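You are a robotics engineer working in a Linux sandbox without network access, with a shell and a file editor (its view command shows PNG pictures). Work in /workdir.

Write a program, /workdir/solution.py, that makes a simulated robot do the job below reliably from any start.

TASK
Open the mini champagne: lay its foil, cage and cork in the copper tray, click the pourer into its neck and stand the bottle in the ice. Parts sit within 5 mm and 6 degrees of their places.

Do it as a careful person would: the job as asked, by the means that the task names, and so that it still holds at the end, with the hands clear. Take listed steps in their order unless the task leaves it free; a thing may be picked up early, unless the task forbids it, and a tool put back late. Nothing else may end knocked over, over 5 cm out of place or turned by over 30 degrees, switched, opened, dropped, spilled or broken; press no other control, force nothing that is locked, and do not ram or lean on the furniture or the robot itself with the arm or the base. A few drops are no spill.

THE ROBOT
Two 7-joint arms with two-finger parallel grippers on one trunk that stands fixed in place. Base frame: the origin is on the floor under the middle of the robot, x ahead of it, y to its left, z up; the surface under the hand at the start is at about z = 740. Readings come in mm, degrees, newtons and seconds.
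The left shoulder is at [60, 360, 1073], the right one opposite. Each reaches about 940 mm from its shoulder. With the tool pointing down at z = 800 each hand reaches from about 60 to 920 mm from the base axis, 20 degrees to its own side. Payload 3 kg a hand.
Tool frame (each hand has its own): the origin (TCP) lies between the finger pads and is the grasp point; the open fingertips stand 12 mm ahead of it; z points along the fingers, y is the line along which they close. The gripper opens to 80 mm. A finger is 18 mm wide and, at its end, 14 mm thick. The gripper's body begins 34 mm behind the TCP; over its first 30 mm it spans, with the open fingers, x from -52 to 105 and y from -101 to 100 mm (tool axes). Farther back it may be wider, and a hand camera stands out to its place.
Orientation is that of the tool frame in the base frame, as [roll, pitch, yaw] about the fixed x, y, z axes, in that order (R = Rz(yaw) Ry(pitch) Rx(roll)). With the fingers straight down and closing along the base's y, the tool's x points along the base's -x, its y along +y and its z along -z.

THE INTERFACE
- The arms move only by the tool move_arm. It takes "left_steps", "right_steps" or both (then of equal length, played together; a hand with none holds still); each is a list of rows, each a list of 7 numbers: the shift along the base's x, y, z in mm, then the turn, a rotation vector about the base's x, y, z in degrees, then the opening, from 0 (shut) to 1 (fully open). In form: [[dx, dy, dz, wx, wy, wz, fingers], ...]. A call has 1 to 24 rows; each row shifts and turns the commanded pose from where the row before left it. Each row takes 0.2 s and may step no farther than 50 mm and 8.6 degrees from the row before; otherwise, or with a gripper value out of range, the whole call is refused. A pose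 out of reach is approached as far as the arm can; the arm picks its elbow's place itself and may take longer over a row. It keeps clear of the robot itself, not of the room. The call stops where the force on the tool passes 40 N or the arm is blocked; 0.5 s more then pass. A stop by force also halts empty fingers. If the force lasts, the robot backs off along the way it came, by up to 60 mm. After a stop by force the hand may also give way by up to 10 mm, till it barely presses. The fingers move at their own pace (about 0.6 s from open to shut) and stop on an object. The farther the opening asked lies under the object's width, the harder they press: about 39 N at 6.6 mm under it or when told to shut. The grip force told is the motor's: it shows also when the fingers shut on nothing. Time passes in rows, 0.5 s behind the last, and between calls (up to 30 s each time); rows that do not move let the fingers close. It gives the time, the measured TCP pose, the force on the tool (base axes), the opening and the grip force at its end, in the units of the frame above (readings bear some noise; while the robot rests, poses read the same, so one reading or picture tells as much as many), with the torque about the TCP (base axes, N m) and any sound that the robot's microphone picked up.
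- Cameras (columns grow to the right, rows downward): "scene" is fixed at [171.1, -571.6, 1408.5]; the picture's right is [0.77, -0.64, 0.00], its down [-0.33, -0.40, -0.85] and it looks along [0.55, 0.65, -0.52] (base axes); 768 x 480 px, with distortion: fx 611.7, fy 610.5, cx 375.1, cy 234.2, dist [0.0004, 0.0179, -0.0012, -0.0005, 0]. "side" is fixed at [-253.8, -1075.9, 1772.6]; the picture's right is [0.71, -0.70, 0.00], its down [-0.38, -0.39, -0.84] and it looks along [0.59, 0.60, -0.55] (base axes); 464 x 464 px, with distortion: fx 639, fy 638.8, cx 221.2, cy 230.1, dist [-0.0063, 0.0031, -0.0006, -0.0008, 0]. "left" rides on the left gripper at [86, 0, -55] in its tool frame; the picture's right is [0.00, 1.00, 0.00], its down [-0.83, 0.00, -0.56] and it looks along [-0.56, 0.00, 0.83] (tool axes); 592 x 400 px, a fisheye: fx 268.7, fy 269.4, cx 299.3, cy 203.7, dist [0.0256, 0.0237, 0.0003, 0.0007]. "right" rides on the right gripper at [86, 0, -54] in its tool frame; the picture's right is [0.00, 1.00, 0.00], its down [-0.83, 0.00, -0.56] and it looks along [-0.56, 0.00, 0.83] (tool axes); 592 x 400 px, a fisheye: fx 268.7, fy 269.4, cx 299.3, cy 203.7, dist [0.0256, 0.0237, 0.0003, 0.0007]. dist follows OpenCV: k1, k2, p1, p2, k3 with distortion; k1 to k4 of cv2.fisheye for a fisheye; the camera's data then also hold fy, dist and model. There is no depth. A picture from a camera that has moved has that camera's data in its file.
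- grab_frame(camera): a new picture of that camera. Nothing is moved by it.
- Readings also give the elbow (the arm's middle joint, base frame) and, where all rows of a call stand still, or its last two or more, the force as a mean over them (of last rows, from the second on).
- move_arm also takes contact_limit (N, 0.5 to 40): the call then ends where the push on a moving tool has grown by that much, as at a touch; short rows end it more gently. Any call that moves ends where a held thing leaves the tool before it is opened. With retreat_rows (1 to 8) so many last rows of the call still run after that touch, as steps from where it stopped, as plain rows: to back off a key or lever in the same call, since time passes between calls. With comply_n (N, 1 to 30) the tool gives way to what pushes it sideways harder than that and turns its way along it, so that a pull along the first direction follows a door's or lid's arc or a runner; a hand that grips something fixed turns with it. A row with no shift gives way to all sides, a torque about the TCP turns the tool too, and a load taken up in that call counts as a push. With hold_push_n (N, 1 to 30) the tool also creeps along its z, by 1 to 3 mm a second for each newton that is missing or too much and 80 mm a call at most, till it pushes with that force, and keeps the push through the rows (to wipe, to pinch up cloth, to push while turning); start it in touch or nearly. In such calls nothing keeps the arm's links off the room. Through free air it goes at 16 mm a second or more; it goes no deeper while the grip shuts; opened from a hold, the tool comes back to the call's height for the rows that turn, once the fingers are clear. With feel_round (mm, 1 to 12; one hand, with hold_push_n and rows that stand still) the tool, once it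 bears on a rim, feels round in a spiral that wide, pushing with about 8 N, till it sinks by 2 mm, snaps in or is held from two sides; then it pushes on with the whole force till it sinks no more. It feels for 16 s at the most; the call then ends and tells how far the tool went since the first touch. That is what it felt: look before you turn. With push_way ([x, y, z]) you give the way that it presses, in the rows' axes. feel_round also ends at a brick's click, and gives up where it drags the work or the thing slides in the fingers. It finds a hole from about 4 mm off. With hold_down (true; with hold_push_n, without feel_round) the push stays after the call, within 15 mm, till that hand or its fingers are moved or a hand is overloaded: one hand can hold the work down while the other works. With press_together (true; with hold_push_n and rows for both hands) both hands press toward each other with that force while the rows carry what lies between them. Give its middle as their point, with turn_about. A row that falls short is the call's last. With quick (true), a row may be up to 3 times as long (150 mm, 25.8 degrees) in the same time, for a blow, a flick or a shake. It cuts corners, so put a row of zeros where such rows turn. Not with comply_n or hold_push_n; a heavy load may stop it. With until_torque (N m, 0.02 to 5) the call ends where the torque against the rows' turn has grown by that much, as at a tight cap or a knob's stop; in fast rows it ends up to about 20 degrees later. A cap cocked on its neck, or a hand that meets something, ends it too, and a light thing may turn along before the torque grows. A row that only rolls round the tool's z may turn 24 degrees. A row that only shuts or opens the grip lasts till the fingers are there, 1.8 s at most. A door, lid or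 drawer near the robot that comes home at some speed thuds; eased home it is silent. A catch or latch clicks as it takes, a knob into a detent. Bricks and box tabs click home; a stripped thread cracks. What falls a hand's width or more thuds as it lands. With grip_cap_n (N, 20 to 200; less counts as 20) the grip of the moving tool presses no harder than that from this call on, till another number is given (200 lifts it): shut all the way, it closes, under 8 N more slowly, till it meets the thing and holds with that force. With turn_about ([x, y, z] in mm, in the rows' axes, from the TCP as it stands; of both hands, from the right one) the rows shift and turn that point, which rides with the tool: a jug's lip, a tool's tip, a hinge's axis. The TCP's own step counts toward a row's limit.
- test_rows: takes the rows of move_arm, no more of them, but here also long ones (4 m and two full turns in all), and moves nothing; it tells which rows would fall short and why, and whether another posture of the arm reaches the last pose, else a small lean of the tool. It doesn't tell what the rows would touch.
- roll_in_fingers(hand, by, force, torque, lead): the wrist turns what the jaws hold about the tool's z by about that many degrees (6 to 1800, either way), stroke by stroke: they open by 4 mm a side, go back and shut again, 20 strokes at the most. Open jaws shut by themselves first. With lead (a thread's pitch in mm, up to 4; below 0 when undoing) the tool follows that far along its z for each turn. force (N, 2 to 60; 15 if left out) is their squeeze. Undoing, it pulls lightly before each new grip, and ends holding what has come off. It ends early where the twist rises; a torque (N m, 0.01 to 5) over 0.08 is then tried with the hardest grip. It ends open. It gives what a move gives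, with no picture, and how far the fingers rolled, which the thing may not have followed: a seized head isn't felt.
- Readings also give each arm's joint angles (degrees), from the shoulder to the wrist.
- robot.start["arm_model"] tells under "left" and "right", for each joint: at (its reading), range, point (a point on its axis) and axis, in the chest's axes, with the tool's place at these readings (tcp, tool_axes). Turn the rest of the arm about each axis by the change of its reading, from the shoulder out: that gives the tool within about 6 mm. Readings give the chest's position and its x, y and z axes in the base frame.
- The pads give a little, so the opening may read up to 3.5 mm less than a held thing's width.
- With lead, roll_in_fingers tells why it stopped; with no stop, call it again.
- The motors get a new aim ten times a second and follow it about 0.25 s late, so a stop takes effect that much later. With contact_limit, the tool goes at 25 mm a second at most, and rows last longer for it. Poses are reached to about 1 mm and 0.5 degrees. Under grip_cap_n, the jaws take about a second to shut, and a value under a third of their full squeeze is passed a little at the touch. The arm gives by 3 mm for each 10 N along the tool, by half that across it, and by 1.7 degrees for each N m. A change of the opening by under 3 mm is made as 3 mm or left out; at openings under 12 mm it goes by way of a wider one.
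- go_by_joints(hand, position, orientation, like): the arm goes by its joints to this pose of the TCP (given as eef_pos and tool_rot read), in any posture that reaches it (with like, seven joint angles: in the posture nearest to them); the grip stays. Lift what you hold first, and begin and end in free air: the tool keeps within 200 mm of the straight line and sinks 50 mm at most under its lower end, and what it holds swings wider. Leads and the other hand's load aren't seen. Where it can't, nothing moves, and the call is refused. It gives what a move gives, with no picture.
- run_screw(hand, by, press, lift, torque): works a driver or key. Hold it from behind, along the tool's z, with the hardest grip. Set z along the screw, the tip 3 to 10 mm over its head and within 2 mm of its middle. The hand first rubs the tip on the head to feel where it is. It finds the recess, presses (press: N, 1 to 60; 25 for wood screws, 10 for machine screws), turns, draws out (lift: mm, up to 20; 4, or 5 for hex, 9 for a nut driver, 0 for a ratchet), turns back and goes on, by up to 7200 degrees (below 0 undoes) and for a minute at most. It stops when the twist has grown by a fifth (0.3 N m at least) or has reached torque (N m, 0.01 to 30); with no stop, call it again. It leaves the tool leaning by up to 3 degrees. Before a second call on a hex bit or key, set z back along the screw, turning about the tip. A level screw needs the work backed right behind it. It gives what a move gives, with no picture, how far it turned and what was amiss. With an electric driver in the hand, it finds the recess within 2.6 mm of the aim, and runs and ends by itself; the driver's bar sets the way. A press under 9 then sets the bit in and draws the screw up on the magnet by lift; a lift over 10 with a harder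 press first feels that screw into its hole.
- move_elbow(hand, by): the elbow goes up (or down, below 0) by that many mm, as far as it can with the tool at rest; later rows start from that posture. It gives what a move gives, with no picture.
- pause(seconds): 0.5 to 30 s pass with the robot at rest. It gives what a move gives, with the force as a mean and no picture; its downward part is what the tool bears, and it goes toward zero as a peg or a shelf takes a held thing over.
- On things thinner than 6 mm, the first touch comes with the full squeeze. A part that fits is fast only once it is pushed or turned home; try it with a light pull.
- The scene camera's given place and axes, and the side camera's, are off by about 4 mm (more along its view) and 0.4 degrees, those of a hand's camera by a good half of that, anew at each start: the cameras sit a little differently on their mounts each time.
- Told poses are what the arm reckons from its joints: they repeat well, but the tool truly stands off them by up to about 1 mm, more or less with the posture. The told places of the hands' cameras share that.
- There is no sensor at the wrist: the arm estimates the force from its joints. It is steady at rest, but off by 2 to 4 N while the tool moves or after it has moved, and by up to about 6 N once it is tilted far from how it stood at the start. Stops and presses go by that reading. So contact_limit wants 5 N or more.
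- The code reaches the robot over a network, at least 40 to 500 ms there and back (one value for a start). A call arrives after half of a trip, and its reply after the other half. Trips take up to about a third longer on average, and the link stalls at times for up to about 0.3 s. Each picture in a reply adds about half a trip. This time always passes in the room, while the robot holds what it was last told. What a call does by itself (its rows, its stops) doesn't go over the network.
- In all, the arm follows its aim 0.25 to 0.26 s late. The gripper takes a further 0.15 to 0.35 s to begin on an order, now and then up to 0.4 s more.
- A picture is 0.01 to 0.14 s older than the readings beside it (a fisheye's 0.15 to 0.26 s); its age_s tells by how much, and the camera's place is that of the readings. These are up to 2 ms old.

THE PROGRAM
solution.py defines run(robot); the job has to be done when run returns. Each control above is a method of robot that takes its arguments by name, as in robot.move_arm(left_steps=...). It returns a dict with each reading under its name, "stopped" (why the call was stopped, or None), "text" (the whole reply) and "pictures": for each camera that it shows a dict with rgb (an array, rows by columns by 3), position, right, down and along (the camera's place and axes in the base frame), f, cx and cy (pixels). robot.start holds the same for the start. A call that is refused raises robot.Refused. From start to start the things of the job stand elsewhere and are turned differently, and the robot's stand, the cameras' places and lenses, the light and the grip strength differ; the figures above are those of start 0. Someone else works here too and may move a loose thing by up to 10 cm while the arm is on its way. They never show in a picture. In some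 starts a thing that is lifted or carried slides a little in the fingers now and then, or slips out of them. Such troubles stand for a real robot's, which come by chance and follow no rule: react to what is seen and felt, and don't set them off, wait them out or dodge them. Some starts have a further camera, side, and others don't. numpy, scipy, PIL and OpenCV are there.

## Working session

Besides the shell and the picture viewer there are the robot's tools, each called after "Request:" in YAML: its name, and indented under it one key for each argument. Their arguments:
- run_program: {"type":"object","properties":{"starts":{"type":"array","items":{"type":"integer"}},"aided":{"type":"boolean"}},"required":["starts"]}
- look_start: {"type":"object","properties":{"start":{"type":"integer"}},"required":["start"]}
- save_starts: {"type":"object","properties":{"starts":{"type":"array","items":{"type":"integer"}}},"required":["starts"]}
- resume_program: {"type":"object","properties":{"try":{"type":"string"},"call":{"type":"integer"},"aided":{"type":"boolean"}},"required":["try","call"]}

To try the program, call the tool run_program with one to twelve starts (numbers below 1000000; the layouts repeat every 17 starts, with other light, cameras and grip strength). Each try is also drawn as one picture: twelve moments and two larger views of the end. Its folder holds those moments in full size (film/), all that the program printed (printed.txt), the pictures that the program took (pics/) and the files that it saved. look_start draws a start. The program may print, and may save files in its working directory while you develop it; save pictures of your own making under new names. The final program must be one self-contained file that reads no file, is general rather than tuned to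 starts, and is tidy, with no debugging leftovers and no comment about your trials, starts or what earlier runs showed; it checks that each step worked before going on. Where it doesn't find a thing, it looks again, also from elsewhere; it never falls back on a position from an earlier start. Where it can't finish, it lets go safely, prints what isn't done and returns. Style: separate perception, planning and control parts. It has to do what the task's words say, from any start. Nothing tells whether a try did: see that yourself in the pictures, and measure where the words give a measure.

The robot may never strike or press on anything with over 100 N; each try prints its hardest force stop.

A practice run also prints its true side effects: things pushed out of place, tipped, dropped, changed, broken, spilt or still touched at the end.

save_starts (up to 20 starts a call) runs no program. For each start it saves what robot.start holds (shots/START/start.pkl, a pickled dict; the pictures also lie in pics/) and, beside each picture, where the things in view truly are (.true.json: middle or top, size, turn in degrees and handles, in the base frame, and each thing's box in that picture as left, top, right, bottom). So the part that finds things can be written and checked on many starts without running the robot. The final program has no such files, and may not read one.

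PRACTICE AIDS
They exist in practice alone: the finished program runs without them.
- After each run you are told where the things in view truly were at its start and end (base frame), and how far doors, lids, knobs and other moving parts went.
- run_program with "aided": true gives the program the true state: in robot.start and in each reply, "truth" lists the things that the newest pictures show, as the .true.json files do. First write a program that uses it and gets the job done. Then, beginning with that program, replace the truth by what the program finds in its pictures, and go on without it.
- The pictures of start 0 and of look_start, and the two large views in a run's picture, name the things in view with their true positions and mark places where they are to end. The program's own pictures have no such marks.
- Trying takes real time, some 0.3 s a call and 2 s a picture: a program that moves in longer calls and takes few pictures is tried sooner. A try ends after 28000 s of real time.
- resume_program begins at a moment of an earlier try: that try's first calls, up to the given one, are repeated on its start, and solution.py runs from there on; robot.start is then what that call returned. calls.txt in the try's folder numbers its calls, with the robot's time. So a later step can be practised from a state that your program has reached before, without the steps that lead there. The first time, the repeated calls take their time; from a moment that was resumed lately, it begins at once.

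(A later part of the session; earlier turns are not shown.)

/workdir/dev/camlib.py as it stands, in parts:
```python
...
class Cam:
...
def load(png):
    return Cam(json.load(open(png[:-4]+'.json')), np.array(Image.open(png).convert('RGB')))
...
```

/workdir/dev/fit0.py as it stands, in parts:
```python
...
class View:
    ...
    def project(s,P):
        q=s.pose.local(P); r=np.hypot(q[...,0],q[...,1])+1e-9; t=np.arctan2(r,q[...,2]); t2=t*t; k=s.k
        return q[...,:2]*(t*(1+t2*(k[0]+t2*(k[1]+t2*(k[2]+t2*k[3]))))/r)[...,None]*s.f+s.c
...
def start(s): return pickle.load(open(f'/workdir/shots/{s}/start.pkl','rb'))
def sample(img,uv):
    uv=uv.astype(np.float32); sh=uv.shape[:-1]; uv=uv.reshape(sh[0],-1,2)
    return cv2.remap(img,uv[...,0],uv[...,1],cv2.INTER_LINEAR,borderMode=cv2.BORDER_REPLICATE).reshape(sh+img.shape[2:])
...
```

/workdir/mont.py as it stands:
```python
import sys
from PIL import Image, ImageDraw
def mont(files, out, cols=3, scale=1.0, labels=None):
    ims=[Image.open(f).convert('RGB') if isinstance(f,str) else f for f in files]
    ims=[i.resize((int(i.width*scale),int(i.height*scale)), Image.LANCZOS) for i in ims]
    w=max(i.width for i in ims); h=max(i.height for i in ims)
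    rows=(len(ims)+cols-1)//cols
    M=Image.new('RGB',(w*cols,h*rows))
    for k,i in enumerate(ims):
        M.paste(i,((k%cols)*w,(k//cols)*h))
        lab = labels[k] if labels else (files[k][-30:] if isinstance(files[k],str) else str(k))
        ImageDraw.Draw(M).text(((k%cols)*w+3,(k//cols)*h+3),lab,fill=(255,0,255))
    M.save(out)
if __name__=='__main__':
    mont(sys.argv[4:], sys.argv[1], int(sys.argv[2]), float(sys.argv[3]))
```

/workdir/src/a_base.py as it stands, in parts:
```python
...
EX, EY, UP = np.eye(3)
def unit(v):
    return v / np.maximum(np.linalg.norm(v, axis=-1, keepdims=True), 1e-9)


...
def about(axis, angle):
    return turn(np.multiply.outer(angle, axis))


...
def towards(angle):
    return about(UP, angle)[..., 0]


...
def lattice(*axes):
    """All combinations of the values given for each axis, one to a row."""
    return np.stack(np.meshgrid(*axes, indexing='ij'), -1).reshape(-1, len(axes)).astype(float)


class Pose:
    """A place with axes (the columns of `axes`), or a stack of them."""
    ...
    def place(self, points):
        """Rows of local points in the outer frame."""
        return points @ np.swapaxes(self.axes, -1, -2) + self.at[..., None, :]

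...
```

```bash
cd /workdir && cat dev/fit0.py && cat dev/f2.py && cat dev/xlib.py && cat dev/camlib.py
```

```text
# first draft of View + edge fit, used to build the finger and tray models
import sys,pickle,json; sys.path.insert(0,'/workdir/src'); sys.path.insert(0,'/workdir')
from a_base import *
from PIL import Image
from mont import mont
np.set_printoptions(precision=2,suppress=True,linewidth=200)
class View:
    def __init__(s,d):
        u,_,vt=np.linalg.svd(np.array([d['right'],d['down'],d['along']],float).T)
        s.pose=Pose(d['position'],u@vt); s.f=np.array([d['f'],d['fy']]); s.c=np.array([d['cx'],d['cy']]); s.k=d['dist']
        s.rgb=np.asarray(d['rgb']); s.image=s.rgb.astype(np.float32)/128
    def project(s,P):
        q=s.pose.local(P); r=np.hypot(q[...,0],q[...,1])+1e-9; t=np.arctan2(r,q[...,2]); t2=t*t; k=s.k
        return q[...,:2]*(t*(1+t2*(k[0]+t2*(k[1]+t2*(k[2]+t2*k[3]))))/r)[...,None]*s.f+s.c
    def ray(s,uv):
        a=(np.array(uv,float)-s.c)/s.f; d=np.linalg.norm(a,axis=-1); ts=np.linspace(0,1.5,3000); k=s.k; t2=ts*ts
        t=np.interp(d,ts*(1+t2*(k[0]+t2*(k[1]+t2*(k[2]+t2*k[3])))),ts)
        return np.concatenate([a*(np.sin(t)/d)[...,None],np.cos(t)[...,None]],-1)@s.pose.axes.T
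def tool(st,h): return Pose(st[h+'_eef_pos'],Rotation.from_euler('xyz',st[h+'_tool_rot'],degrees=True).as_matrix())
def start(s): return pickle.load(open(f'/workdir/shots/{s}/start.pkl','rb'))
def sample(img,uv):
    uv=uv.astype(np.float32); sh=uv.shape[:-1]; uv=uv.reshape(sh[0],-1,2)
    return cv2.remap(img,uv[...,0],uv[...,1],cv2.INTER_LINEAR,borderMode=cv2.BORDER_REPLICATE).reshape(sh+img.shape[2:])
def nudge(pose,d,frame,pivot):
    R=turn(frame@d[3:]); c=pose.at+pose.axes@pivot
    return Pose(c+R@(pose.at-c)+frame@d[:3],R@pose.axes)
def fit(outline,pose0,views,spread,frame=np.eye(3),pivot=np.zeros(3),blurs=(6,3,1.5,.8),polar=0,ret=False):
    d=np.zeros(6); spread=np.array(spread,float)
    for blur in blurs:
        pose=nudge(pose0,d,frame,pivot); offs=np.arange(-3*blur-3,3*blur+3.1,.5); Js=[];Rs=[]
        for v in views:
            P,T=outline(pose,v); uv=v.project(pose.place(P)); t=unit(v.project(pose.place(P+.2*T))-uv); n=np.c_[t[:,1],-t[:,0]]
            Js.append(np.stack([((v.project(nudge(pose0,d+.1*e,frame,pivot).place(P))-uv)*n).sum(1)/.1 for e in np.eye(6)],1))
            g=gaussian_filter1d(sample(v.image,uv[:,None]+offs[:,None]*n[:,None]),2*max(.7,blur/3),axis=1,order=1)*2
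            r=np.linalg.norm(g,axis=2) if not polar else np.maximum(0,polar*g.sum(2))/1.7
            Rs.append((r/(r.max(1,keepdims=True)+.03))**2)
        J=np.concatenate(Js); Rr=np.concatenate(Rs); e=np.zeros(6)
        for _ in range(12):
            w=Rr*np.exp(-.5*((offs-(J@e)[:,None])/blur)**2); m=w.sum(1); s=(w@offs)/(m+1e-9); k=m/(m+.6)/blur**2
            e=np.linalg.solve(J.T@(J*k[:,None])+np.diag(spread**-2),J.T@(k*s)-d/spread**2)
        d=d+e
    if ret: return nudge(pose0,d,frame,pivot),d,s-J@e,m
    return nudge(pose0,d,frame,pivot),d,np.mean(m/(m+.6))
def polyline(pts,step):
    pts=np.array(pts,float); P=[];T=[]
    for a,b in zip(pts[:-1],pts[1:]):
        L=np.linalg.norm(b-a); n=max(1,int(L/step)); P+= [a+(b-a)*(i+.5)/n for i in range(n)]; T+=[(b-a)/L]*n
    return np.array(P),np.array(T)
def draw(v,P,s=3,box=None,col=(0,255,0)):
    im=cv2.resize(v.rgb,None,fx=s,fy=s,interpolation=cv2.INTER_CUBIC); uv=(v.project(P)+.5)*s-.5
    for u in uv: cv2.circle(im,(int(round(u[0])),int(round(u[1]))),1,col,-1)
    if box is None: lo=np.maximum(uv.min(0)-25,0).astype(int); hi=(uv.max(0)+25).astype(int); im=im[lo[1]:hi[1],lo[0]:hi[0]]
    return Image.fromarray(im)
from fit0 import *
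def pad(m,w):
    a,z1,z0,t,t2=m; P=[];T=[];I=[]
    for sg in (1,-1):
        segs=[((a,w+2,z1),(a,w+t-1,z1)),((a,w+t,z1-1),(a,w+t,z0+1.5)),((a-2,w+t2,z0),(-a+1,w+t2,z0)),((-a,w+t2-1,z0),(-a,w+1.5,z0))]
        for i,sq in enumerate(segs):
            p,q=polyline(np.array(sq)*[1,sg,1],.8); P.append(p);T.append(q*sg);I+= [i+(4 if sg<0 else 0)]*len(p)
    return np.concatenate(P),np.concatenate(T),np.array(I)
data=[]
for s in range(77):
    st=start(s)
    for h in ('left','right'): data.append((s,h,View(st['pictures'][h]),tool(st,h),st[h+'_width']/2))
def coarse(v,T,P,Tn):
    g=cv2.GaussianBlur(np.log(v.image.mean(2)+.1),(0,0),1.2)
    sh=lattice(*[np.arange(-8,8.1,1.)]*3); uv=v.project(T.place(P)); t=unit(v.project(T.place(P+.2*Tn))-uv); n=np.c_[t[:,1],-t[:,0]]
    u=v.project(T.place(P[::2]+sh[:,None]).reshape(len(sh),-1,3)); n=n[::2]
    sc=np.tanh((sample(g,u+2*n)-sample(g,u-2*n))/.5).mean(1)
    return sh[sc.argmax()]
m=np.array([8.8,10,-5,9.5,8.5])
for it in range(3):
    D=[];Rz=[];Q=[]
    for s,h,v,T,w in data:
        P,Tn,I=pad(m,40)
        c=coarse(v,T,P,Tn); p,d,res,mass=fit(lambda *_:(P+c,Tn),T,[v],[3,3,3,.2,.2,.2],T.axes,T.local(v.pose.at)+c,blurs=(2,1.5,.8),polar=1,ret=True); d[:3]+=c
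        D.append(d); k=mass/(mass+.6); Rz.append([np.sum(res[I==i]*k[I==i])/(np.sum(k[I==i])+1e-6) for i in range(8)]); Q.append(k.mean())
    D=np.array(D); Rz=np.array(Rz); Q=np.array(Q)
    print(m,'mean',D.mean(0),'L',D[::2].mean(0)[:3],'R',D[1::2].mean(0)[:3],'sd',D.std(0),'\n res',Rz.mean(0),Rz.std(0),'q',Q.min(),Q.mean())
    r=(Rz.mean(0)[:4]+Rz.mean(0)[4:])/2
    # adjust shape by residuals (px -> mm), keeping a
    def pred(m2,sh=np.zeros(3)):
        P0,T0,I=pad(m,40); P1,_,I1=pad(m2,40); out=[]
        for i in range(4):
            a=P0[I==i].mean(0); b=P1[I1==i].mean(0)+sh; uv=v.project(T.place(np.array([a,a+.2*T0[I==i][0],b]))); t=unit(uv[1]-uv[0]); out.append((uv[2]-uv[0])@[t[1],-t[0]])
        return np.array(out)
    A=np.stack([pred(m+.1*e)/.1 for e in np.eye(5)],1)
    m=m+np.linalg.lstsq(A[:,1:],r+pred(m,D.mean(0)[:3]*[1,0,1]),rcond=None)[0]@np.eye(5)[1:]
ims=[]
for j in np.argsort(Q)[[0,1,2,3,50,100]]:
    s,h,v,T,w=data[j]; ims.append(draw(v,nudge(T,D[j],T.axes,T.local(v.pose.at)).place(P))); print(s,h,D[j],Q[j])
mont(ims,'../view/a.png',2)
import numpy as np, cv2, json, pickle
from scipy.spatial.transform import Rotation as Rot
def rpy(r): return Rot.from_euler('xyz', r, degrees=True).as_matrix()
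def frame(az, tilt, flip=False):
    """tool z tilted `tilt` deg from straight down towards azimuth az; camera on the near/under side unless flip"""
    R = Rot.from_euler('z', az, degrees=True).as_matrix() @ Rot.from_euler('y', -tilt, degrees=True).as_matrix() @ np.diag([-1., 1, -1])
    return R @ np.diag([-1., -1, 1]) if flip else R
def short(r, hands=('left','right')):
    s=f"t={r['time']:.1f} stop={r['stopped']}"
    for h in hands:
        s+=f"\n   {h[0]} p={r[h+'_eef_pos']} r={r[h+'_tool_rot']} F={r[h+'_force']} M={r[h+'_moment']} w={r[h+'_width']} g={r[h+'_grip_force']} q={r[h+'_joint angles']}"
    for k in r:
        if 'sound' in k: s+=f"\n   {k}: {r[k]}"
    return s
class X:
    def __init__(s, robot):
        s.rb=robot; s.r=robot.start
        s.g={h:min(1,s.r[h+'_width']/80) if s.r[h+'_grip_force']<3 else 0 for h in ('left','right')}
    def pose(s,h): return np.array(s.r[h+'_eef_pos'],float), rpy(s.r[h+'_tool_rot'])
    def rows(s,h,p=None,R=None,g=None,step=40,rstep=8,n=None):
        p0,R0=s.pose(h)
        d=np.zeros(3) if p is None else np.array(p,float)-p0
        w=np.zeros(3) if R is None else Rot.from_matrix(R@R0.T).as_rotvec(degrees=True)
        if g is not None: s.g[h]=g
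        n=n or max(1,int(np.ceil(max(np.linalg.norm(d)/step,np.linalg.norm(w)/rstep))))
        return [[*map(float,d/n),*map(float,w/n),float(s.g[h])] for _ in range(n)]
    def play(s,h,rows,quiet=False,**kw):
        for i in range(0,len(rows),24):
            s.r=s.rb.move_arm(**{h+'_steps':rows[i:i+24]},**kw)
            if not quiet or s.r['stopped']: print(short(s.r,(h,)))
            if s.r['stopped']: break
        return s.r
    def go(s,h,p=None,R=None,g=None,step=40,rstep=8,n=None,quiet=False,**kw):
        return s.play(h,s.rows(h,p,R,g,step,rstep,n),quiet,**kw)
    def by(s,h,d,n=1,w=(0,0,0),g=None,**kw):
        if g is not None: s.g[h]=g
        return s.play(h,[[*(float(x)/n for x in d),*(float(x)/n for x in w),float(s.g[h])]]*n,**kw)
    def pic(s,c):
        r=s.rb.grab_frame(camera=c); return r
    def truth(s,r=None):
        for t in (r or s.r).get('truth',[]): print('    T',t)
import json, pickle, numpy as np, cv2
from PIL import Image
class Cam:
    def __init__(s, d, rgb=None):
        s.pos=np.array(d['position'],float)
        R=np.array([d['right'],d['down'],d['along']],float)
        u,_,vt=np.linalg.svd(R); s.R=u@vt
        s.fx=d['f']; s.fy=d.get('fy',d['f']); s.cx=d['cx']; s.cy=d['cy']
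        s.dist=np.array(d.get('dist',[0]*5),float); s.fish=d.get('model')=='fisheye'
        s.rgb=d.get('rgb') if rgb is None else rgb
    def project(s,P):
        P=np.asarray(P,float); q=(P-s.pos)@s.R.T
        x,y,z=q[...,0],q[...,1],q[...,2]
        if s.fish:
            r=np.hypot(x,y)+1e-9; t=np.arctan2(r,z); k=s.dist; t2=t*t
            d=t*(1+t2*(k[0]+t2*(k[1]+t2*(k[2]+t2*k[3]))))
            a,b=x*d/r,y*d/r
        else:
            k=s.dist; x=x/z; y=y/z; r2=x*x+y*y; g=1+r2*(k[0]+r2*(k[1]+r2*k[4]))
            a=x*g+2*k[2]*x*y+k[3]*(r2+2*x*x); b=y*g+k[2]*(r2+2*y*y)+2*k[3]*x*y
        return np.stack([a*s.fx+s.cx,b*s.fy+s.cy],-1)
    def ray(s,uv):
        uv=np.asarray(uv,float); a=(uv[...,0]-s.cx)/s.fx; b=(uv[...,1]-s.cy)/s.fy; k=s.dist
        if s.fish:
            d=np.hypot(a,b)+1e-12; t=d.copy()
            for _ in range(12):
                t2=t*t; t=t-(t*(1+t2*(k[0]+t2*(k[1]+t2*(k[2]+t2*k[3]))))-d)/(1+t2*(3*k[0]+t2*(5*k[1]+t2*(7*k[2]+9*t2*k[3]))))
            q=np.stack([a/d*np.sin(t),b/d*np.sin(t),np.cos(t)],-1)
        else:
            x,y=a,b
            for _ in range(10):
                r2=x*x+y*y; g=1+r2*(k[0]+r2*(k[1]+r2*k[4]))
                x,y=(a-2*k[2]*x*y-k[3]*(r2+2*x*x))/g,(b-k[2]*(r2+2*y*y)-2*k[3]*x*y)/g
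            q=np.stack([x,y,np.ones_like(x)],-1); q/=np.linalg.norm(q,axis=-1,keepdims=True)
        return q@s.R
    def onz(s,uv,z):
        r=s.ray(uv); return s.pos+r*((z-s.pos[2])/r[...,2])[...,None]
def load(png):
    return Cam(json.load(open(png[:-4]+'.json')), np.array(Image.open(png).convert('RGB')))
def tri(obs):
    A=np.zeros((3,3)); b=np.zeros(3)
    for c,uv in obs:
        r=c.ray(uv); M=np.eye(3)-np.outer(r,r); A+=M; b+=M@c.pos
    return np.linalg.solve(A,b)
def ortho(c,o,ex,ey,w,h,s):
    """resample the plane o + u ex + v ey (u in 0..w, v in 0..h) at s px/mm"""
    u,v=np.meshgrid((np.arange(int(w*s))+.5)/s,(np.arange(int(h*s))+.5)/s)
    P=np.array(o)+u[...,None]*np.array(ex)+v[...,None]*np.array(ey)
    uv=c.project(P).astype(np.float32)
    return cv2.remap(c.rgb,uv[...,0],uv[...,1],cv2.INTER_CUBIC)
```

```bash
cd /workdir && ls runs runs/015_start2 runs/015_start2/pics runs/008_start2/pics runs/007_start2/pics runs/006_start2/pics; cat shots/2/pics/000_right.true.json | head -c 2500; cat mont.py; cat dev/x9.py
```

```text
runs:
002_start5
003_start6
004_start5
005_start5
006_start2
007_start2
008_start2
009_start2
010_start1
011_start1
012_start7
013_start14
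014_start3
015_start2

runs/006_start2/pics:
000_left.json
000_left.png
000_right.json
000_right.png
000_scene.json
000_scene.png
000_side.json
000_side.png
002_left.json
002_left.png
006_left.json
006_left.png
009_left.json
009_left.png
012_left.json
012_left.png
016_left.json
016_left.png
020_right.json
020_right.png
023_right.json
023_right.png
024_left.json
024_left.png
025_scene.json
025_scene.png
028_right.json
028_right.png
047_right.json
047_right.png
048_left.json
048_left.png

runs/007_start2/pics:
051_right.json
051_right.png
057_right.json
057_right.png
062_right.json
062_right.png
064_right.json
064_right.png
066_right.json
066_right.png
080_right.json
080_right.png
084_right.json
084_right.png
090_right.json
090_right.png
095_right.json
095_right.png
097_right.json
097_right.png
099_right.json
099_right.png
115_right.json
115_right.png

runs/008_start2/pics:
123_left.json
123_left.png
127_left.json
127_left.png
130_left.json
130_left.png
139_right.json
139_right.png
142_right.json
142_right.png
145_right.json
145_right.png
153_right.json
153_right.png
159_left.json
159_left.png
161_right.json
161_right.png
168_right.json
168_right.png

runs/015_start2:
calls.txt
film
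film.png
pics
printed.txt
solution.py

runs/015_start2/pics:
000_left.json
000_left.png
000_right.json
000_right.png
000_scene.json
000_scene.png
000_side.json
000_side.png
019_right.json
019_right.png
034_right.json
034_right.png
041_right.json
041_right.png
045_right.json
045_right.png
051_right.json
051_right.png
054_right.json
054_right.png
056_right.json
056_right.png
058_right.json
058_right.png
062_right.json
062_right.png
066_right.json
066_right.png
072_right.json
072_right.png
089_right.json
089_right.png
096_right.json
096_right.png
103_right.json
103_right.png
107_right.json
107_right.png
112_right.json
112_right.png
114_right.json
114_right.png
116_right.json
116_right.png
{"time_s": 0.0, "things": [{"name": "chiller tray", "centre": [766.0, -83.0, 788.0], "size": [260.0, 150.0, 96.0], "yaw": -51.0, "tilt": 0, "foot_top_z": [740.0, 836.0], "box": [312, 121, 447, 238]}, {"name": "mini champagne bottle", "centre": [604.0, 144.0, 835.0], "size": [56.0, 56.0, 190.0], "yaw": 37.0, "tilt": 0, "foot_top_z": [740.0, 930.0], "box": [476, 103, 546, 158]}, {"name": "gold foil", "centre": [604.0, 144.0, 932.0], "size": [36.0, 36.0, 42.0], "yaw": 37.0, "tilt": 0, "foot_top_z": [910.0, 953.0], "box": [534, 140, 570, 174]}, {"name": "copper pourer", "centre": [585.0, -40.0, 777.0], "size": [27.0, 27.0, 68.0], "yaw": -90.0, "tilt": 0, "foot_top_z": [743.0, 811.0], "box": [409, 95, 433, 116]}]}import sys
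from PIL import Image, ImageDraw
def mont(files, out, cols=3, scale=1.0, labels=None):
    ims=[Image.open(f).convert('RGB') if isinstance(f,str) else f for f in files]
    ims=[i.resize((int(i.width*scale),int(i.height*scale)), Image.LANCZOS) for i in ims]
    w=max(i.width for i in ims); h=max(i.height for i in ims)
    rows=(len(ims)+cols-1)//cols
    M=Image.new('RGB',(w*cols,h*rows))
    for k,i in enumerate(ims):
        M.paste(i,((k%cols)*w,(k//cols)*h))
        lab = labels[k] if labels else (files[k][-30:] if isinstance(files[k],str) else str(k))
        ImageDraw.Draw(M).text(((k%cols)*w+3,(k//cols)*h+3),lab,fill=(255,0,255))
    M.save(out)
if __name__=='__main__':
    mont(sys.argv[4:], sys.argv[1], int(sys.argv[2]), float(sys.argv[3]))
def torpy(R): return [float(v) for v in Rot.from_matrix(R).as_euler('xyz',degrees=True)]
def line(r,t=''): print(f"{t} z={r['right_eef_pos']} F={r['right_force']} w={r['right_width']} g={r['right_grip_force']} stop={r['stopped']}", [l for l in r['text'].split('\n') if l.startswith('heard')])
def run(robot):
    x=X(robot)
    def go(*a,**k): return x.go('right',*a,quiet=True,**k)
    def by(*a,**k): return x.by('right',*a,quiet=True,**k)
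    def tr(n):
        r=x.pic('right')
        for t in r['truth']:
            if n in t['name']: print('   T',t)
    b=np.array([604,144,0.]); pr=np.array([585,-40,0.])
    RL=frame(-60,90,True); z=RL[:,2]
    x.r=robot.go_by_joints(hand='left',position=[float(v) for v in b+[0,0,1020]-120*z],orientation=torpy(RL),like=[-15,20,25,124,105,68,12])
    x.go('left',b+[0,0,825]-90*z,RL,quiet=True); x.go('left',b+[0,0,825],RL,step=15,quiet=True); x.by('left',(0,0,0),g=0,quiet=True)
    RR=frame(30,0)
    for zz,dy,fz in ((947,-250,36),(944,-310,29)):
        go(b+[0,0,1020],RR,g=.65); go(b+[0,0,zz],step=15); line(by((0,0,0),g=0,grip_cap_n=20),'grip')
        line(by((0,0,24),n=8)); by((0,0,50),n=3)
        go([700+dy/3,dy-80,1020]); go([700+dy/3,dy-80,740+fz+12]); line(by((0,0,-14),n=10,contact_limit=5),'down'); by((0,0,0),g=.65); by((0,0,80),n=3); tr('o' if dy==-250 else 'cage')
        go([700+dy/3,dy-80,1020])
    psi=100
    RA=frame(psi,45); d=np.array([np.cos(np.radians(psi)),np.sin(np.radians(psi)),0])
    go(b+[0,0,1020],RA,g=.55); go(b+[0,0,939]+4*d,step=15); line(by((0,0,0),g=0,grip_cap_n=200),'cork'); tr('cork')
    line(by((0,0,24),n=8)); by((0,0,50),n=3); tr('cork')
    s=np.array([600,-190,0.])
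    go(s+[0,0,1000]); go(s+[0,0,900],frame(psi,-45)); go(s+[0,0,769]); line(by((0,0,-14),n=10,contact_limit=5),'down'); tr('cork')
    by((0,0,0),g=.45); tr('cork'); by((0,0,60),n=4); tr('cork')
    go(s+[0,0,820],frame(psi,30)); r=x.pic('right'); c=[t for t in r['truth'] if 'cork' in t['name']][0]; print(c)
    c=np.array(c['centre']); go(c-14*d+[0,0,5],step=10); line(by((0,0,0),g=0),'shank'); tr('cork')
    by((0,0,60),n=3); go(s+[0,0,820],frame(psi,-60)); tr('cork'); go(s+[0,0,783]); line(by((0,0,-14),n=10,contact_limit=5),'down'); by((0,0,0),g=.45); by((0,0,60),n=4); tr('cork')
    go(s+[0,0,900],frame(0,0)); go(pr+[0,0,900],g=.6); go(pr+[0,0,781],step=15); line(by((0,0,0),g=0),'pourer'); by((0,0,60),n=4); go(pr+[0,0,1010]); go(b+[0,0,1010]); go(b+[0,0,975]); 
    line(by((0,0,-20),n=10,contact_limit=8),'in'); line(by((0,0,-12),n=8),'push'); line(by((0,0,5),n=2)); by((0,0,0),g=.6); by((0,0,80),n=3); tr('pourer')
    x.by('left',(0,0,0),g=1,quiet=True); x.go('left',b+[0,0,825]-90*z,RL,quiet=True); x.go('left',b+[0,0,1020]-120*z,RL,quiet=True)
    go(b+[0,-50,1030],frame(50,60),g=.8); go(b+[0,0,916]-80*frame(50,60)[:,2]); tr('bottle'); go(b+[0,0,916],step=15); line(by((0,0,0),n=3),'neck'); line(by((0,0,0),g=0)); line(by((0,0,20),n=4)); line(by((0,0,0),n=3),'hang'); tr('bottle')
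    ice=np.array([766-55*np.cos(np.radians(-51)),-83-55*np.sin(np.radians(-51)),0])
    by((0,0,92),n=4); go(ice+[0,0,1028],frame(30,60),step=25); tr('bottle'); go(ice+[0,0,960],step=10,contact_limit=6); line(x.r); line(by((0,0,-48),n=24,contact_limit=6),'ice'); by((0,0,0),g=.8); tr('')
    go(np.array(x.r['right_eef_pos'])-90*frame(30,60)[:,2]); tr(''); go([680,-60,1080],frame(0,0)); tr('')
```

View /workdir/start0/pics/000_right.png

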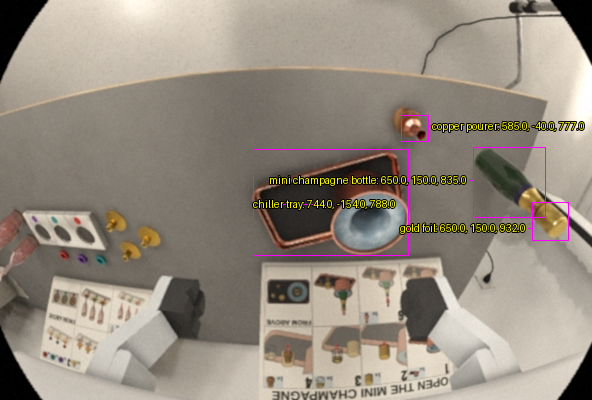

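View /workdir/start0/pics/000_scene.png

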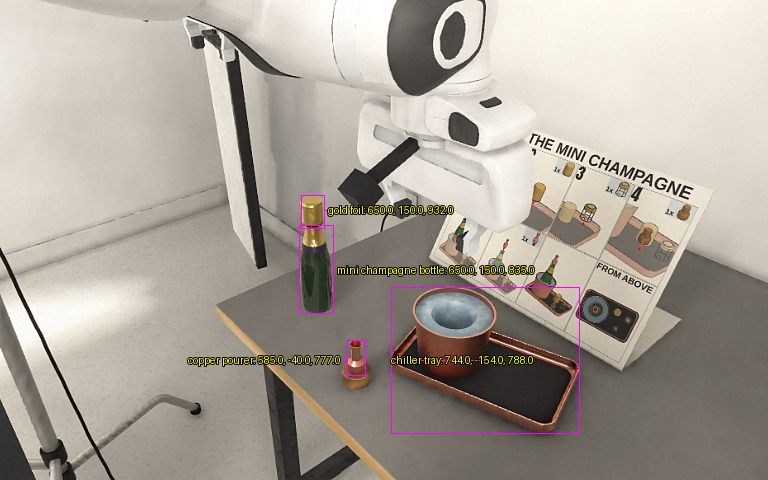

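```bash
cd /workdir && python3 mont.py view/a.png 3 1.0 runs/015_start2/pics/0{19,34,41,45,51,54,56,58,62}_right.png; python3 mont.py view/b.png 3 1.0 runs/015_start2/pics/{066,072,089,096,103,107,112,114,116}_right.png; ls view | head -50
```

```text
a.png
b.png
```

View /workdir/view/a.png

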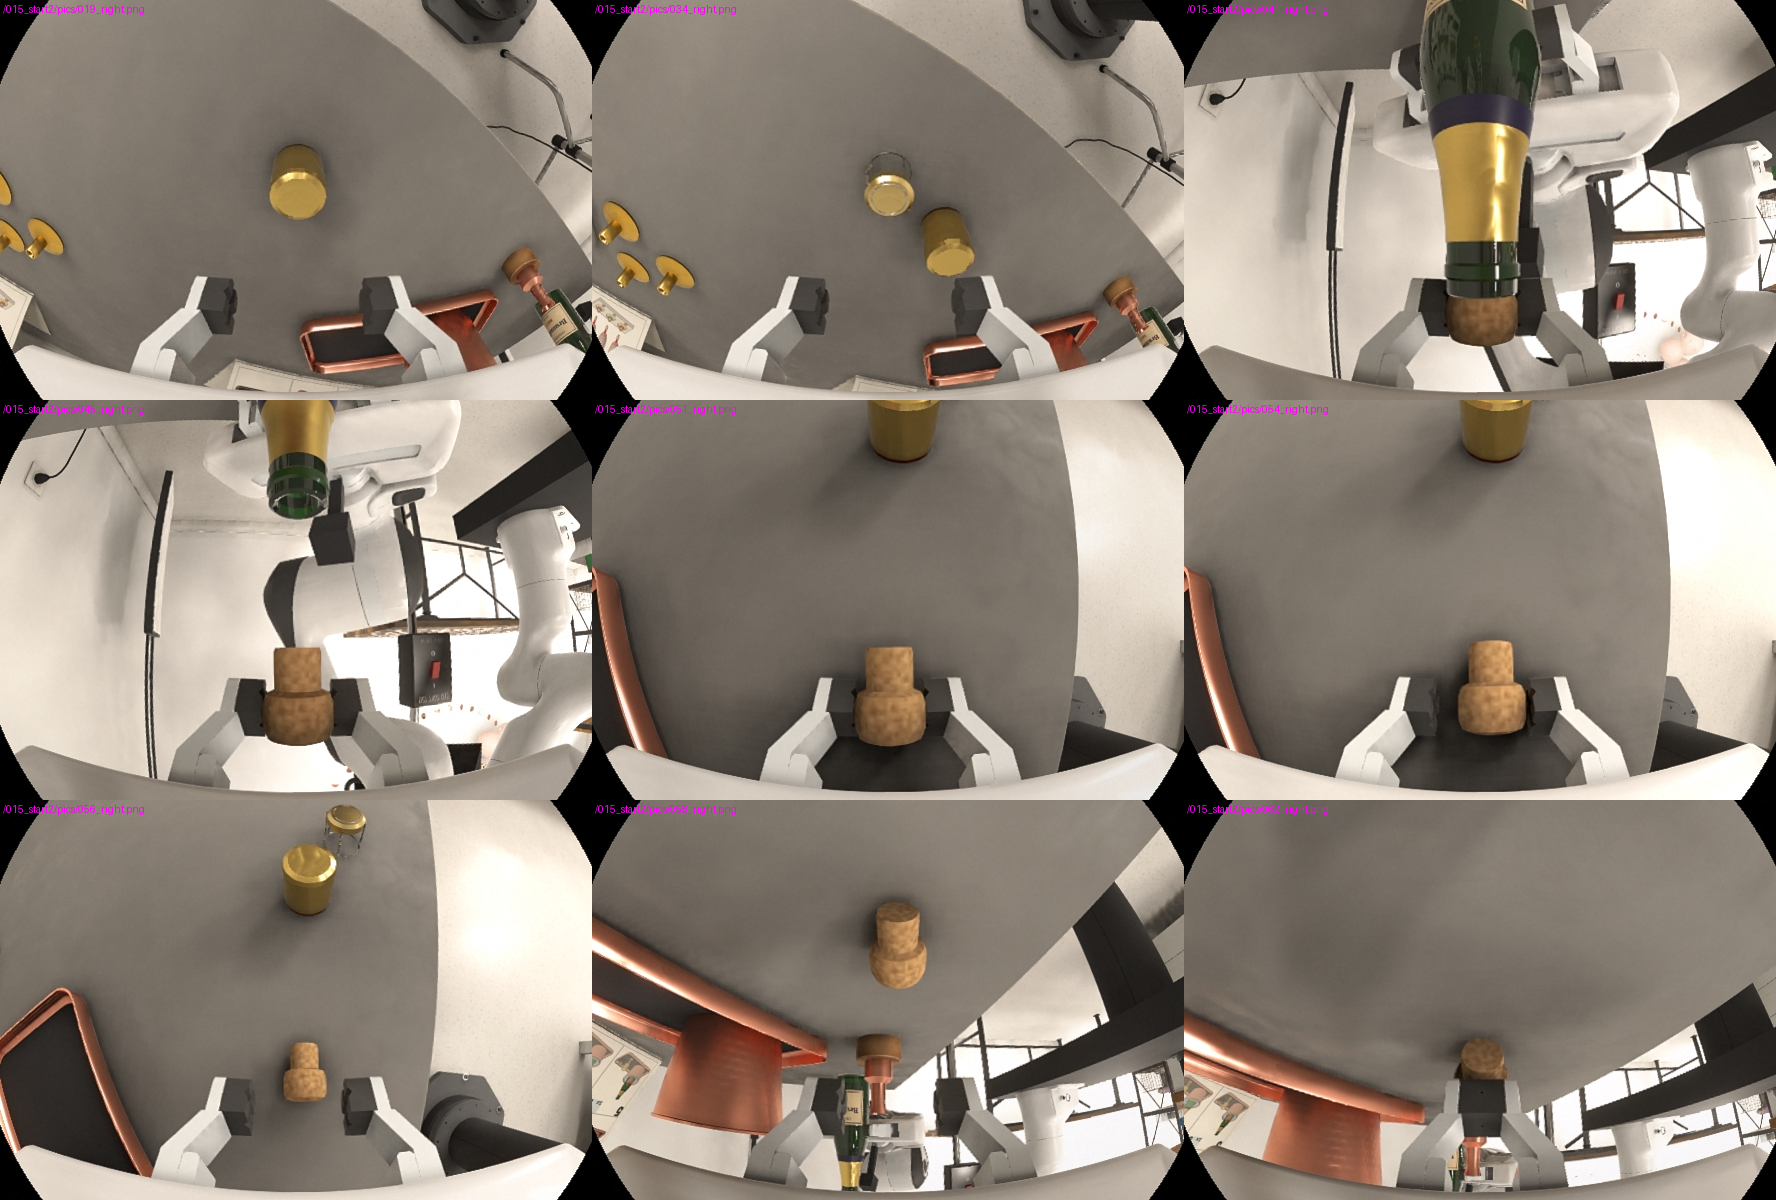

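View /workdir/view/b.png

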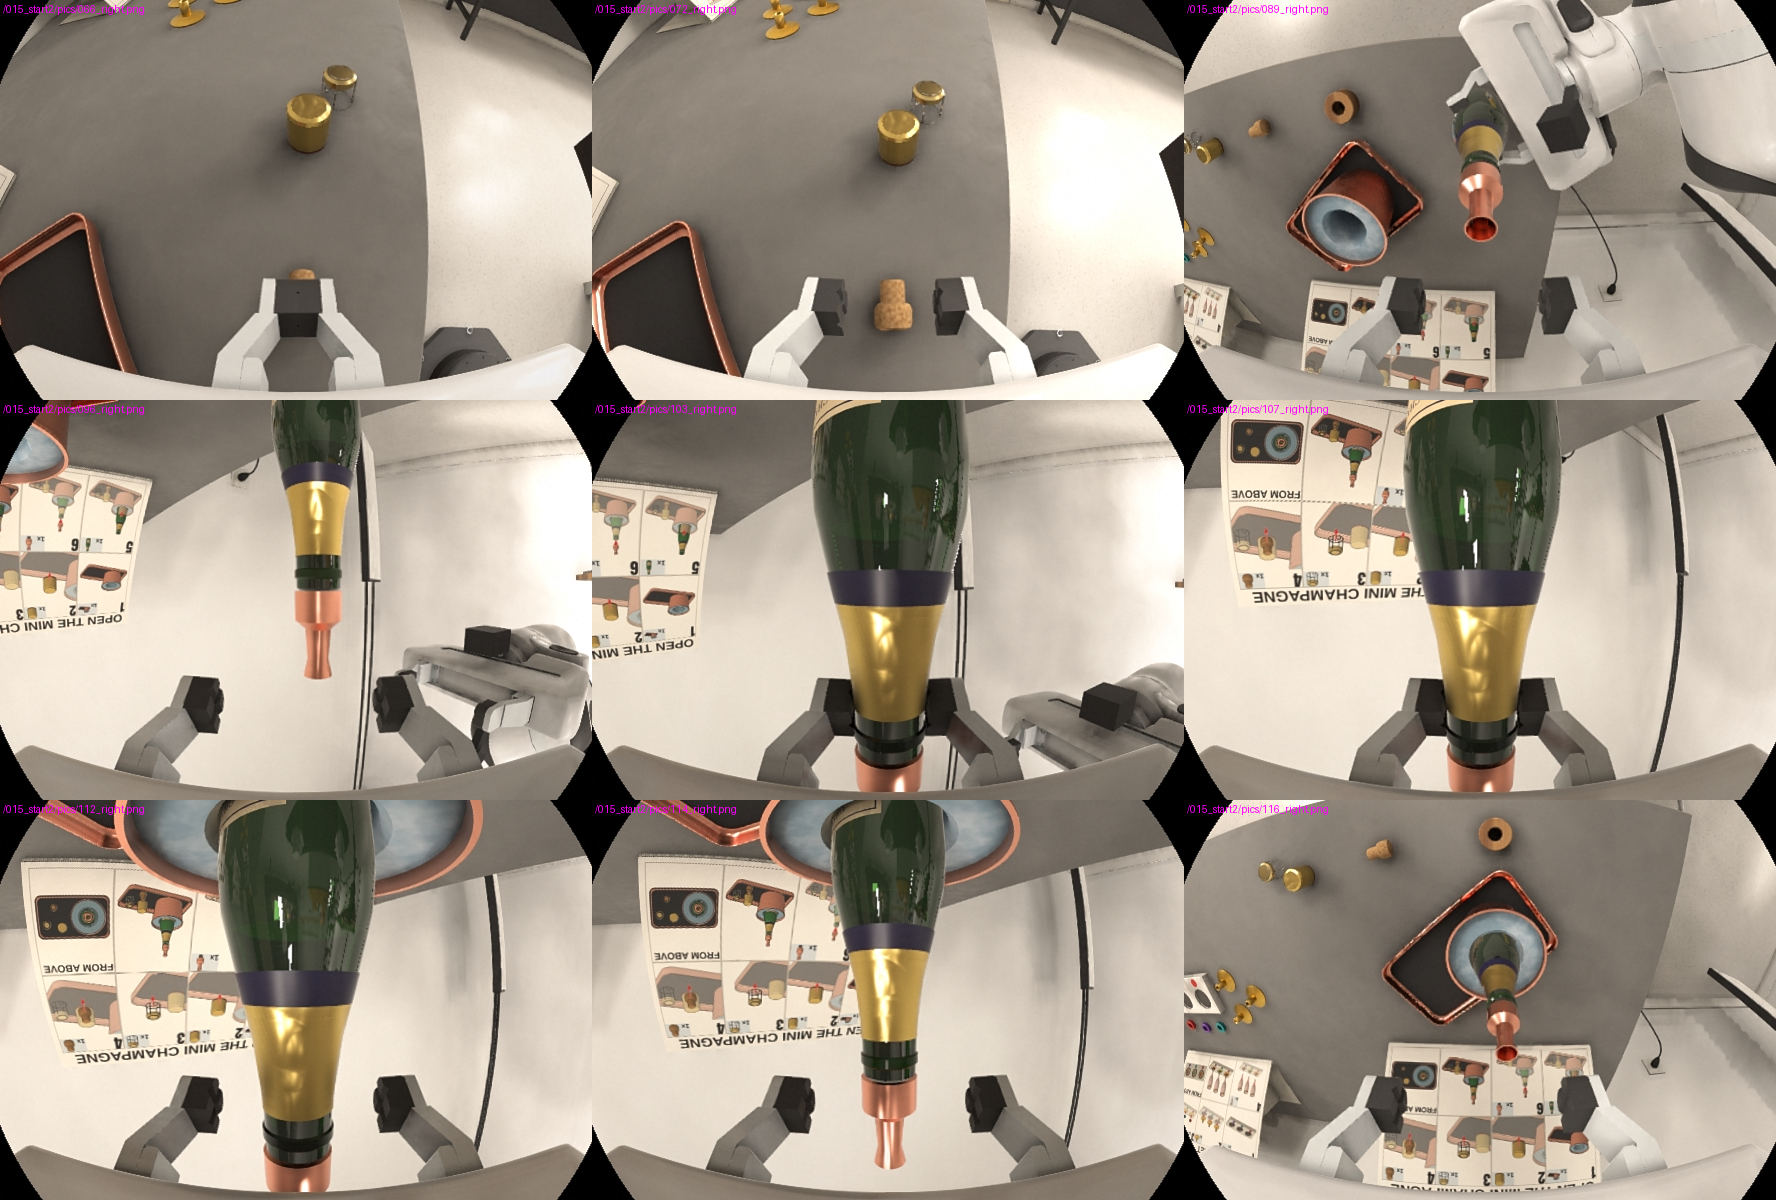

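```bash
cd /workdir && cat > dev/col.py <<'EOF'
from fit0 import *
import matplotlib
EOF
python3 -c "import matplotlib; print(matplotlib.__version__)"; 
cat > dev/col.py <<'EOF'
from fit0 import *
import camlib
def truth(s):
    T={}
    for c in ('right','left','scene','side'):
        try: 
            for t in json.load(open(f'/workdir/shots/{s}/pics/000_{c}.true.json'))['things']: T[t['name']]=t
        except FileNotFoundError: pass
    return T
def balance(rgb):
    im=cv2.GaussianBlur(rgb.astype(np.float32),(0,0),.7); p=im[::4,::4].reshape(-1,3); p=p[(p.min(1)>50)&(p.max(1)<235)]
    g=np.median(p/p.mean(1,keepdims=True),0)
    return im/g,g
S={}
G=[]
for s in range(0,77):
    st=start(s); T=truth(s)
    for c in ('right','left','scene'):
        d=st['pictures'][c]; cam=camlib.Cam(d); im,g=balance(d['rgb']); G.append(g)
        hsv=cv2.cvtColor(im/255,cv2.COLOR_RGB2HSV)
        def add(k,P):
            uv=cam.project(np.array(P,float).reshape(-1,3)); ok=(uv>5).all(1)&(uv[:,0]<im.shape[1]-5)&(uv[:,1]<(270 if c!='scene' else 470))
            if ok.any(): S.setdefault((k,c=='scene'),[]).append(sample(hsv,uv[ok][None])[0])
        b=np.array(T['mini champagne bottle']['centre'])*[1,1,0]; r=unit((cam.pos-b)*[1,1,0]); sd=np.cross(UP,r)
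        add('foil',[b+UP*z+17*(r*np.cos(a)+sd*np.sin(a)) for z in (925,935,945) for a in (-.4,0,.4)])
        add('glass',[b+UP*z+26*(r*np.cos(a)+sd*np.sin(a)) for z in (835,845) for a in (-.4,0,.4)])
        t=T['chiller tray']; tp=Pose(np.array(t['centre'])*[1,1,0]+UP*740,about(UP,t['yaw']))
        add('ice',tp.place(towards(np.arange(0,360,30.))*46+[-55,0,90]))
        add('mat',tp.place(lattice([60,80,100],[-30,0,30],[4])))
        bc=tp.place(np.array([[-55,0,0.]]))[0]; r=unit((cam.pos-bc)*[1,1,0]); sd=np.cross(UP,r)
        if c=='scene': add('copper',[bc+UP*z+57*(r*np.cos(a)+sd*np.sin(a)) for z in (45,60,75) for a in (-.6,0,.6)])
        add('rim',tp.place(lattice([40,60,80,100],[-71,71],[15])))
        p=np.array(T['copper pourer']['centre'])*[1,1,0]; r=unit((cam.pos-p)*[1,1,0]); sd=np.cross(UP,r)
        add('pourer',[p+UP*775+r*6])
        add('stand',[p+UP*755+r*20])
        add('table',[p+UP*740+sd*45,p+UP*740-sd*45])
print(np.percentile(np.array(G),[0,10,50,90,100],axis=0))
for k,v in sorted(S.items()):
    v=np.concatenate(v); v[:,0]=(v[:,0]+90)%360-90
    print(k,len(v)); print('   H',np.percentile(v[:,0],[5,15,30,50,70,85,95]),' S',np.percentile(v[:,1],[5,15,30,50,70,85,95]),' V',np.percentile(v[:,2],[5,15,30,50,70,85,95]))
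EOF
cd dev && python3 col.py
```

```text
[[0.89 0.98 0.88]
 [0.99 1.   0.93]
 [1.02 1.01 0.97]
 [1.07 1.02 1.  ]
 [1.1  1.03 1.09]]
('copper', True) 693
   H [ 9.07 10.3  11.19 11.97 12.91 13.75 15.29]  S [0.43 0.49 0.53 0.57 0.61 0.64 0.67]  V [0.12 0.15 0.2  0.27 0.35 0.41 0.46]
('foil', False) 1084
   H [38.71 40.45 41.51 42.17 42.75 43.39 44.24]  S [0.45 0.51 0.52 0.54 0.55 0.56 0.59]  V [0.37 0.41 0.45 0.49 0.55 0.61 0.68]
('foil', True) 693
   H [37.43 39.34 40.77 41.76 42.4  43.08 44.01]  S [0.34 0.49 0.52 0.54 0.55 0.58 0.61]  V [0.3  0.35 0.41 0.46 0.53 0.57 0.65]
('glass', False) 870
   H [103.72 108.54 112.21 115.29 117.99 120.26 123.47]  S [0.11 0.14 0.17 0.2  0.24 0.28 0.31]  V [0.14 0.16 0.18 0.2  0.22 0.24 0.27]
('glass', True) 462
   H [ 87.4  101.63 107.74 111.87 115.39 118.81 123.81]  S [0.11 0.14 0.16 0.18 0.23 0.27 0.31]  V [0.11 0.14 0.16 0.18 0.2  0.23 0.27]
('ice', False) 1679
   H [204.87 205.74 206.44 207.14 208.   209.07 213.02]  S [0.13 0.17 0.18 0.2  0.22 0.23 0.25]  V [0.49 0.54 0.58 0.62 0.67 0.72 0.78]
('ice', True) 924
   H [ 13.24 204.56 205.91 206.82 208.01 209.46 220.35]  S [0.09 0.15 0.18 0.2  0.22 0.24 0.28]  V [0.39 0.47 0.53 0.6  0.66 0.72 0.78]
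('mat', False) 1331
   H [-80.92 -35.55 205.5  221.98 241.31 254.06 263.34]  S [0.02 0.02 0.03 0.04 0.06 0.2  0.26]  V [0.14 0.15 0.17 0.18 0.21 0.43 0.6 ]
('mat', True) 693
   H [-80.36 -46.26 192.6  218.27 238.73 251.33 261.13]  S [0.02 0.02 0.03 0.04 0.05 0.18 0.25]  V [0.13 0.15 0.16 0.18 0.21 0.39 0.67]
('pourer', False) 153
   H [12.23 13.7  14.34 15.04 15.76 16.45 20.72]  S [0.13 0.2  0.29 0.4  0.44 0.47 0.52]  V [0.5  0.55 0.59 0.66 0.75 0.85 0.92]
('pourer', True) 77
   H [14.36 15.03 15.44 15.8  16.76 17.51 21.85]  S [0.19 0.31 0.42 0.48 0.55 0.6  0.64]  V [0.33 0.42 0.44 0.54 0.65 0.79 0.88]
('rim', False) 1152
   H [  9.89  11.95  13.    14.05  15.3   18.66 207.86]  S [0.17 0.21 0.29 0.35 0.42 0.49 0.58]  V [0.17 0.23 0.3  0.36 0.44 0.52 0.62]
('rim', True) 616
   H [ -6.97  11.22  13.12  14.23  15.66  31.44 207.09]  S [0.04 0.09 0.22 0.34 0.42 0.49 0.6 ]  V [0.12 0.17 0.26 0.35 0.43 0.55 0.7 ]
('stand', False) 154
   H [25.38 26.29 27.13 28.11 28.74 29.34 29.91]  S [0.45 0.46 0.48 0.49 0.51 0.53 0.55]  V [0.25 0.3  0.34 0.4  0.46 0.49 0.54]
('stand', True) 77
   H [23.64 26.43 27.75 28.82 29.26 29.89 30.65]  S [0.18 0.44 0.49 0.5  0.52 0.54 0.58]  V [0.16 0.21 0.28 0.36 0.43 0.47 0.53]
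('table', False) 307
   H [-72.2  -44.67  16.64  63.18 161.66 223.3  252.06]  S [0.   0.   0.01 0.01 0.01 0.02 0.03]  V [0.3  0.34 0.38 0.41 0.45 0.48 0.52]
('table', True) 154
   H [-77.22 -12.48  22.91  52.83 133.82 204.89 249.82]  S [0.   0.01 0.01 0.01 0.02 0.02 0.16]  V [0.27 0.33 0.37 0.41 0.45 0.49 0.55]Traceback (most recent call last):
  File "<string>", line 1, in <module>
    import matplotlib; print(matplotlib.__version__)
    ^^^^^^^^^^^^^^^^^
ModuleNotFoundError: No module named 'matplotlib'
```

```bash
cd /workdir && python3 mont.py view/a.png 4 0.8 shots/{1,5,7,9,12,13,20,31,44,55,66,73}/pics/000_right.png
```

```text
(no output)
```

View /workdir/view/a.png

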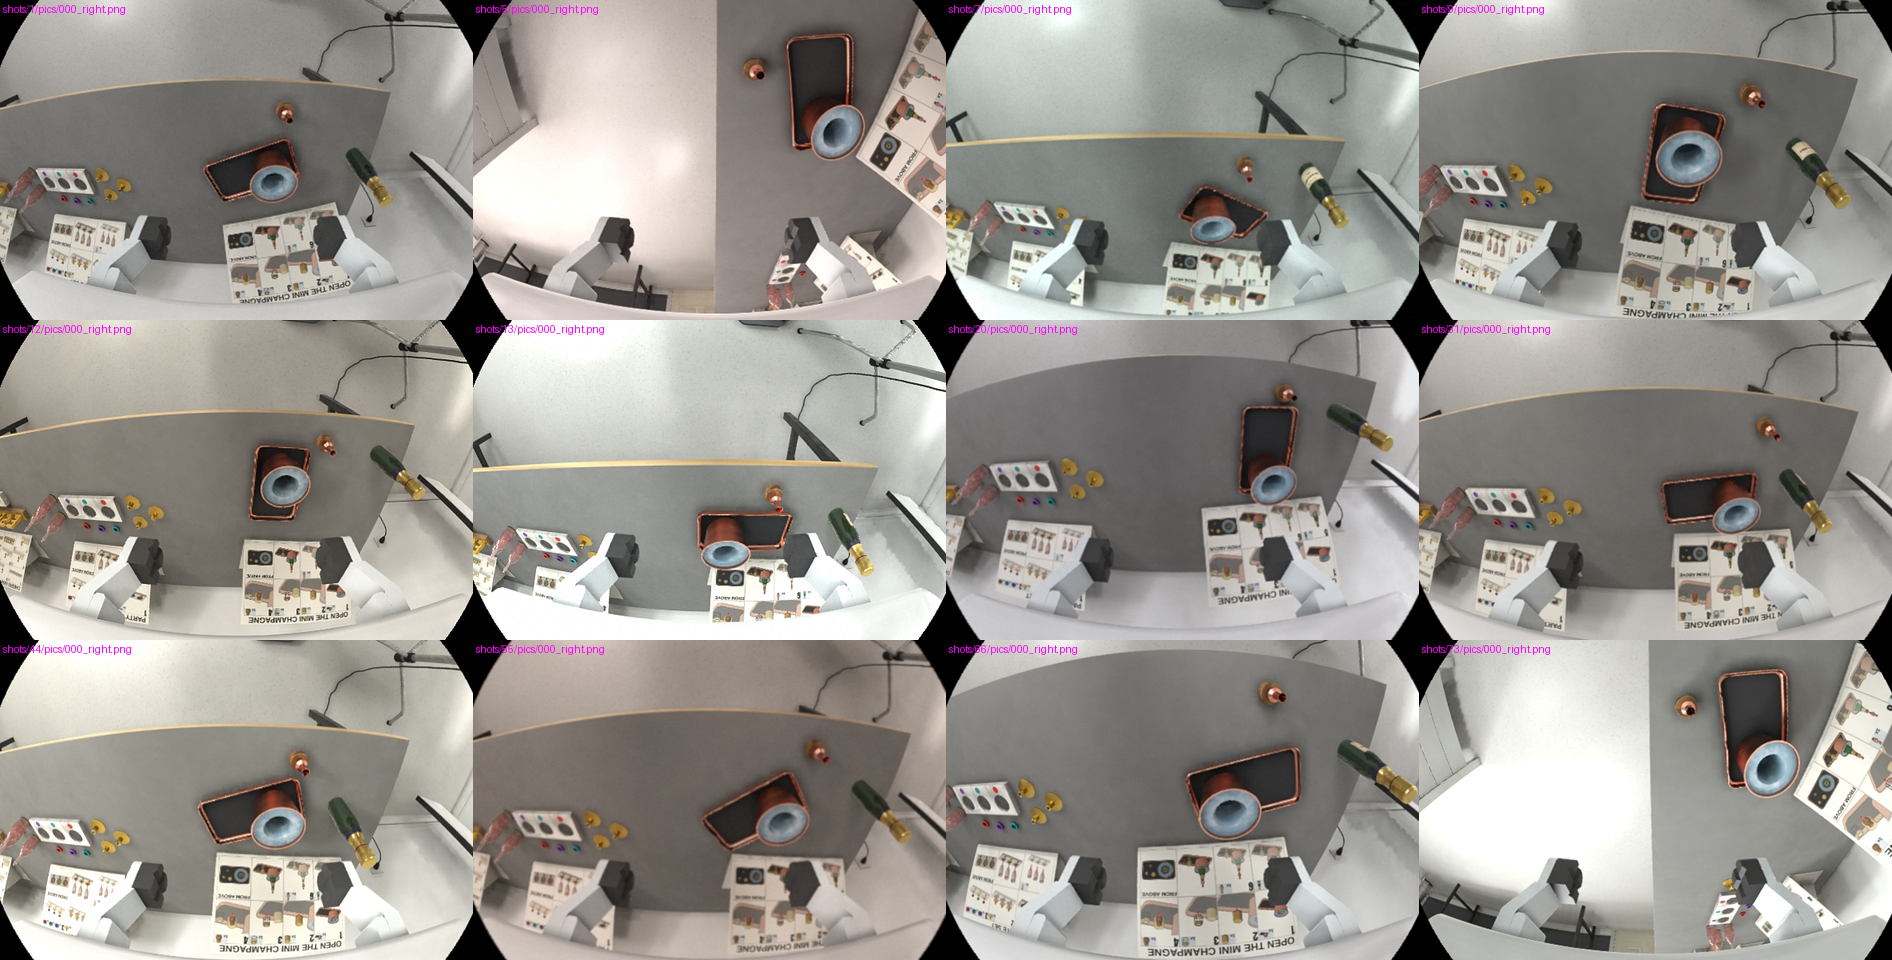

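```bash
cd /workdir && python3 mont.py view/a.png 3 1.0 runs/007_start2/pics/{051,057,062,064,066,080,084,090,095,097,099,115}_right.png; python3 mont.py view/b.png 3 1.0 runs/006_start2/pics/{002_left,006_left,009_left,012_left,016_left,020_right,023_right,028_right,047_right}.png runs/008_start2/pics/{139,142,153}_right.png
```

```text
(no output)
```

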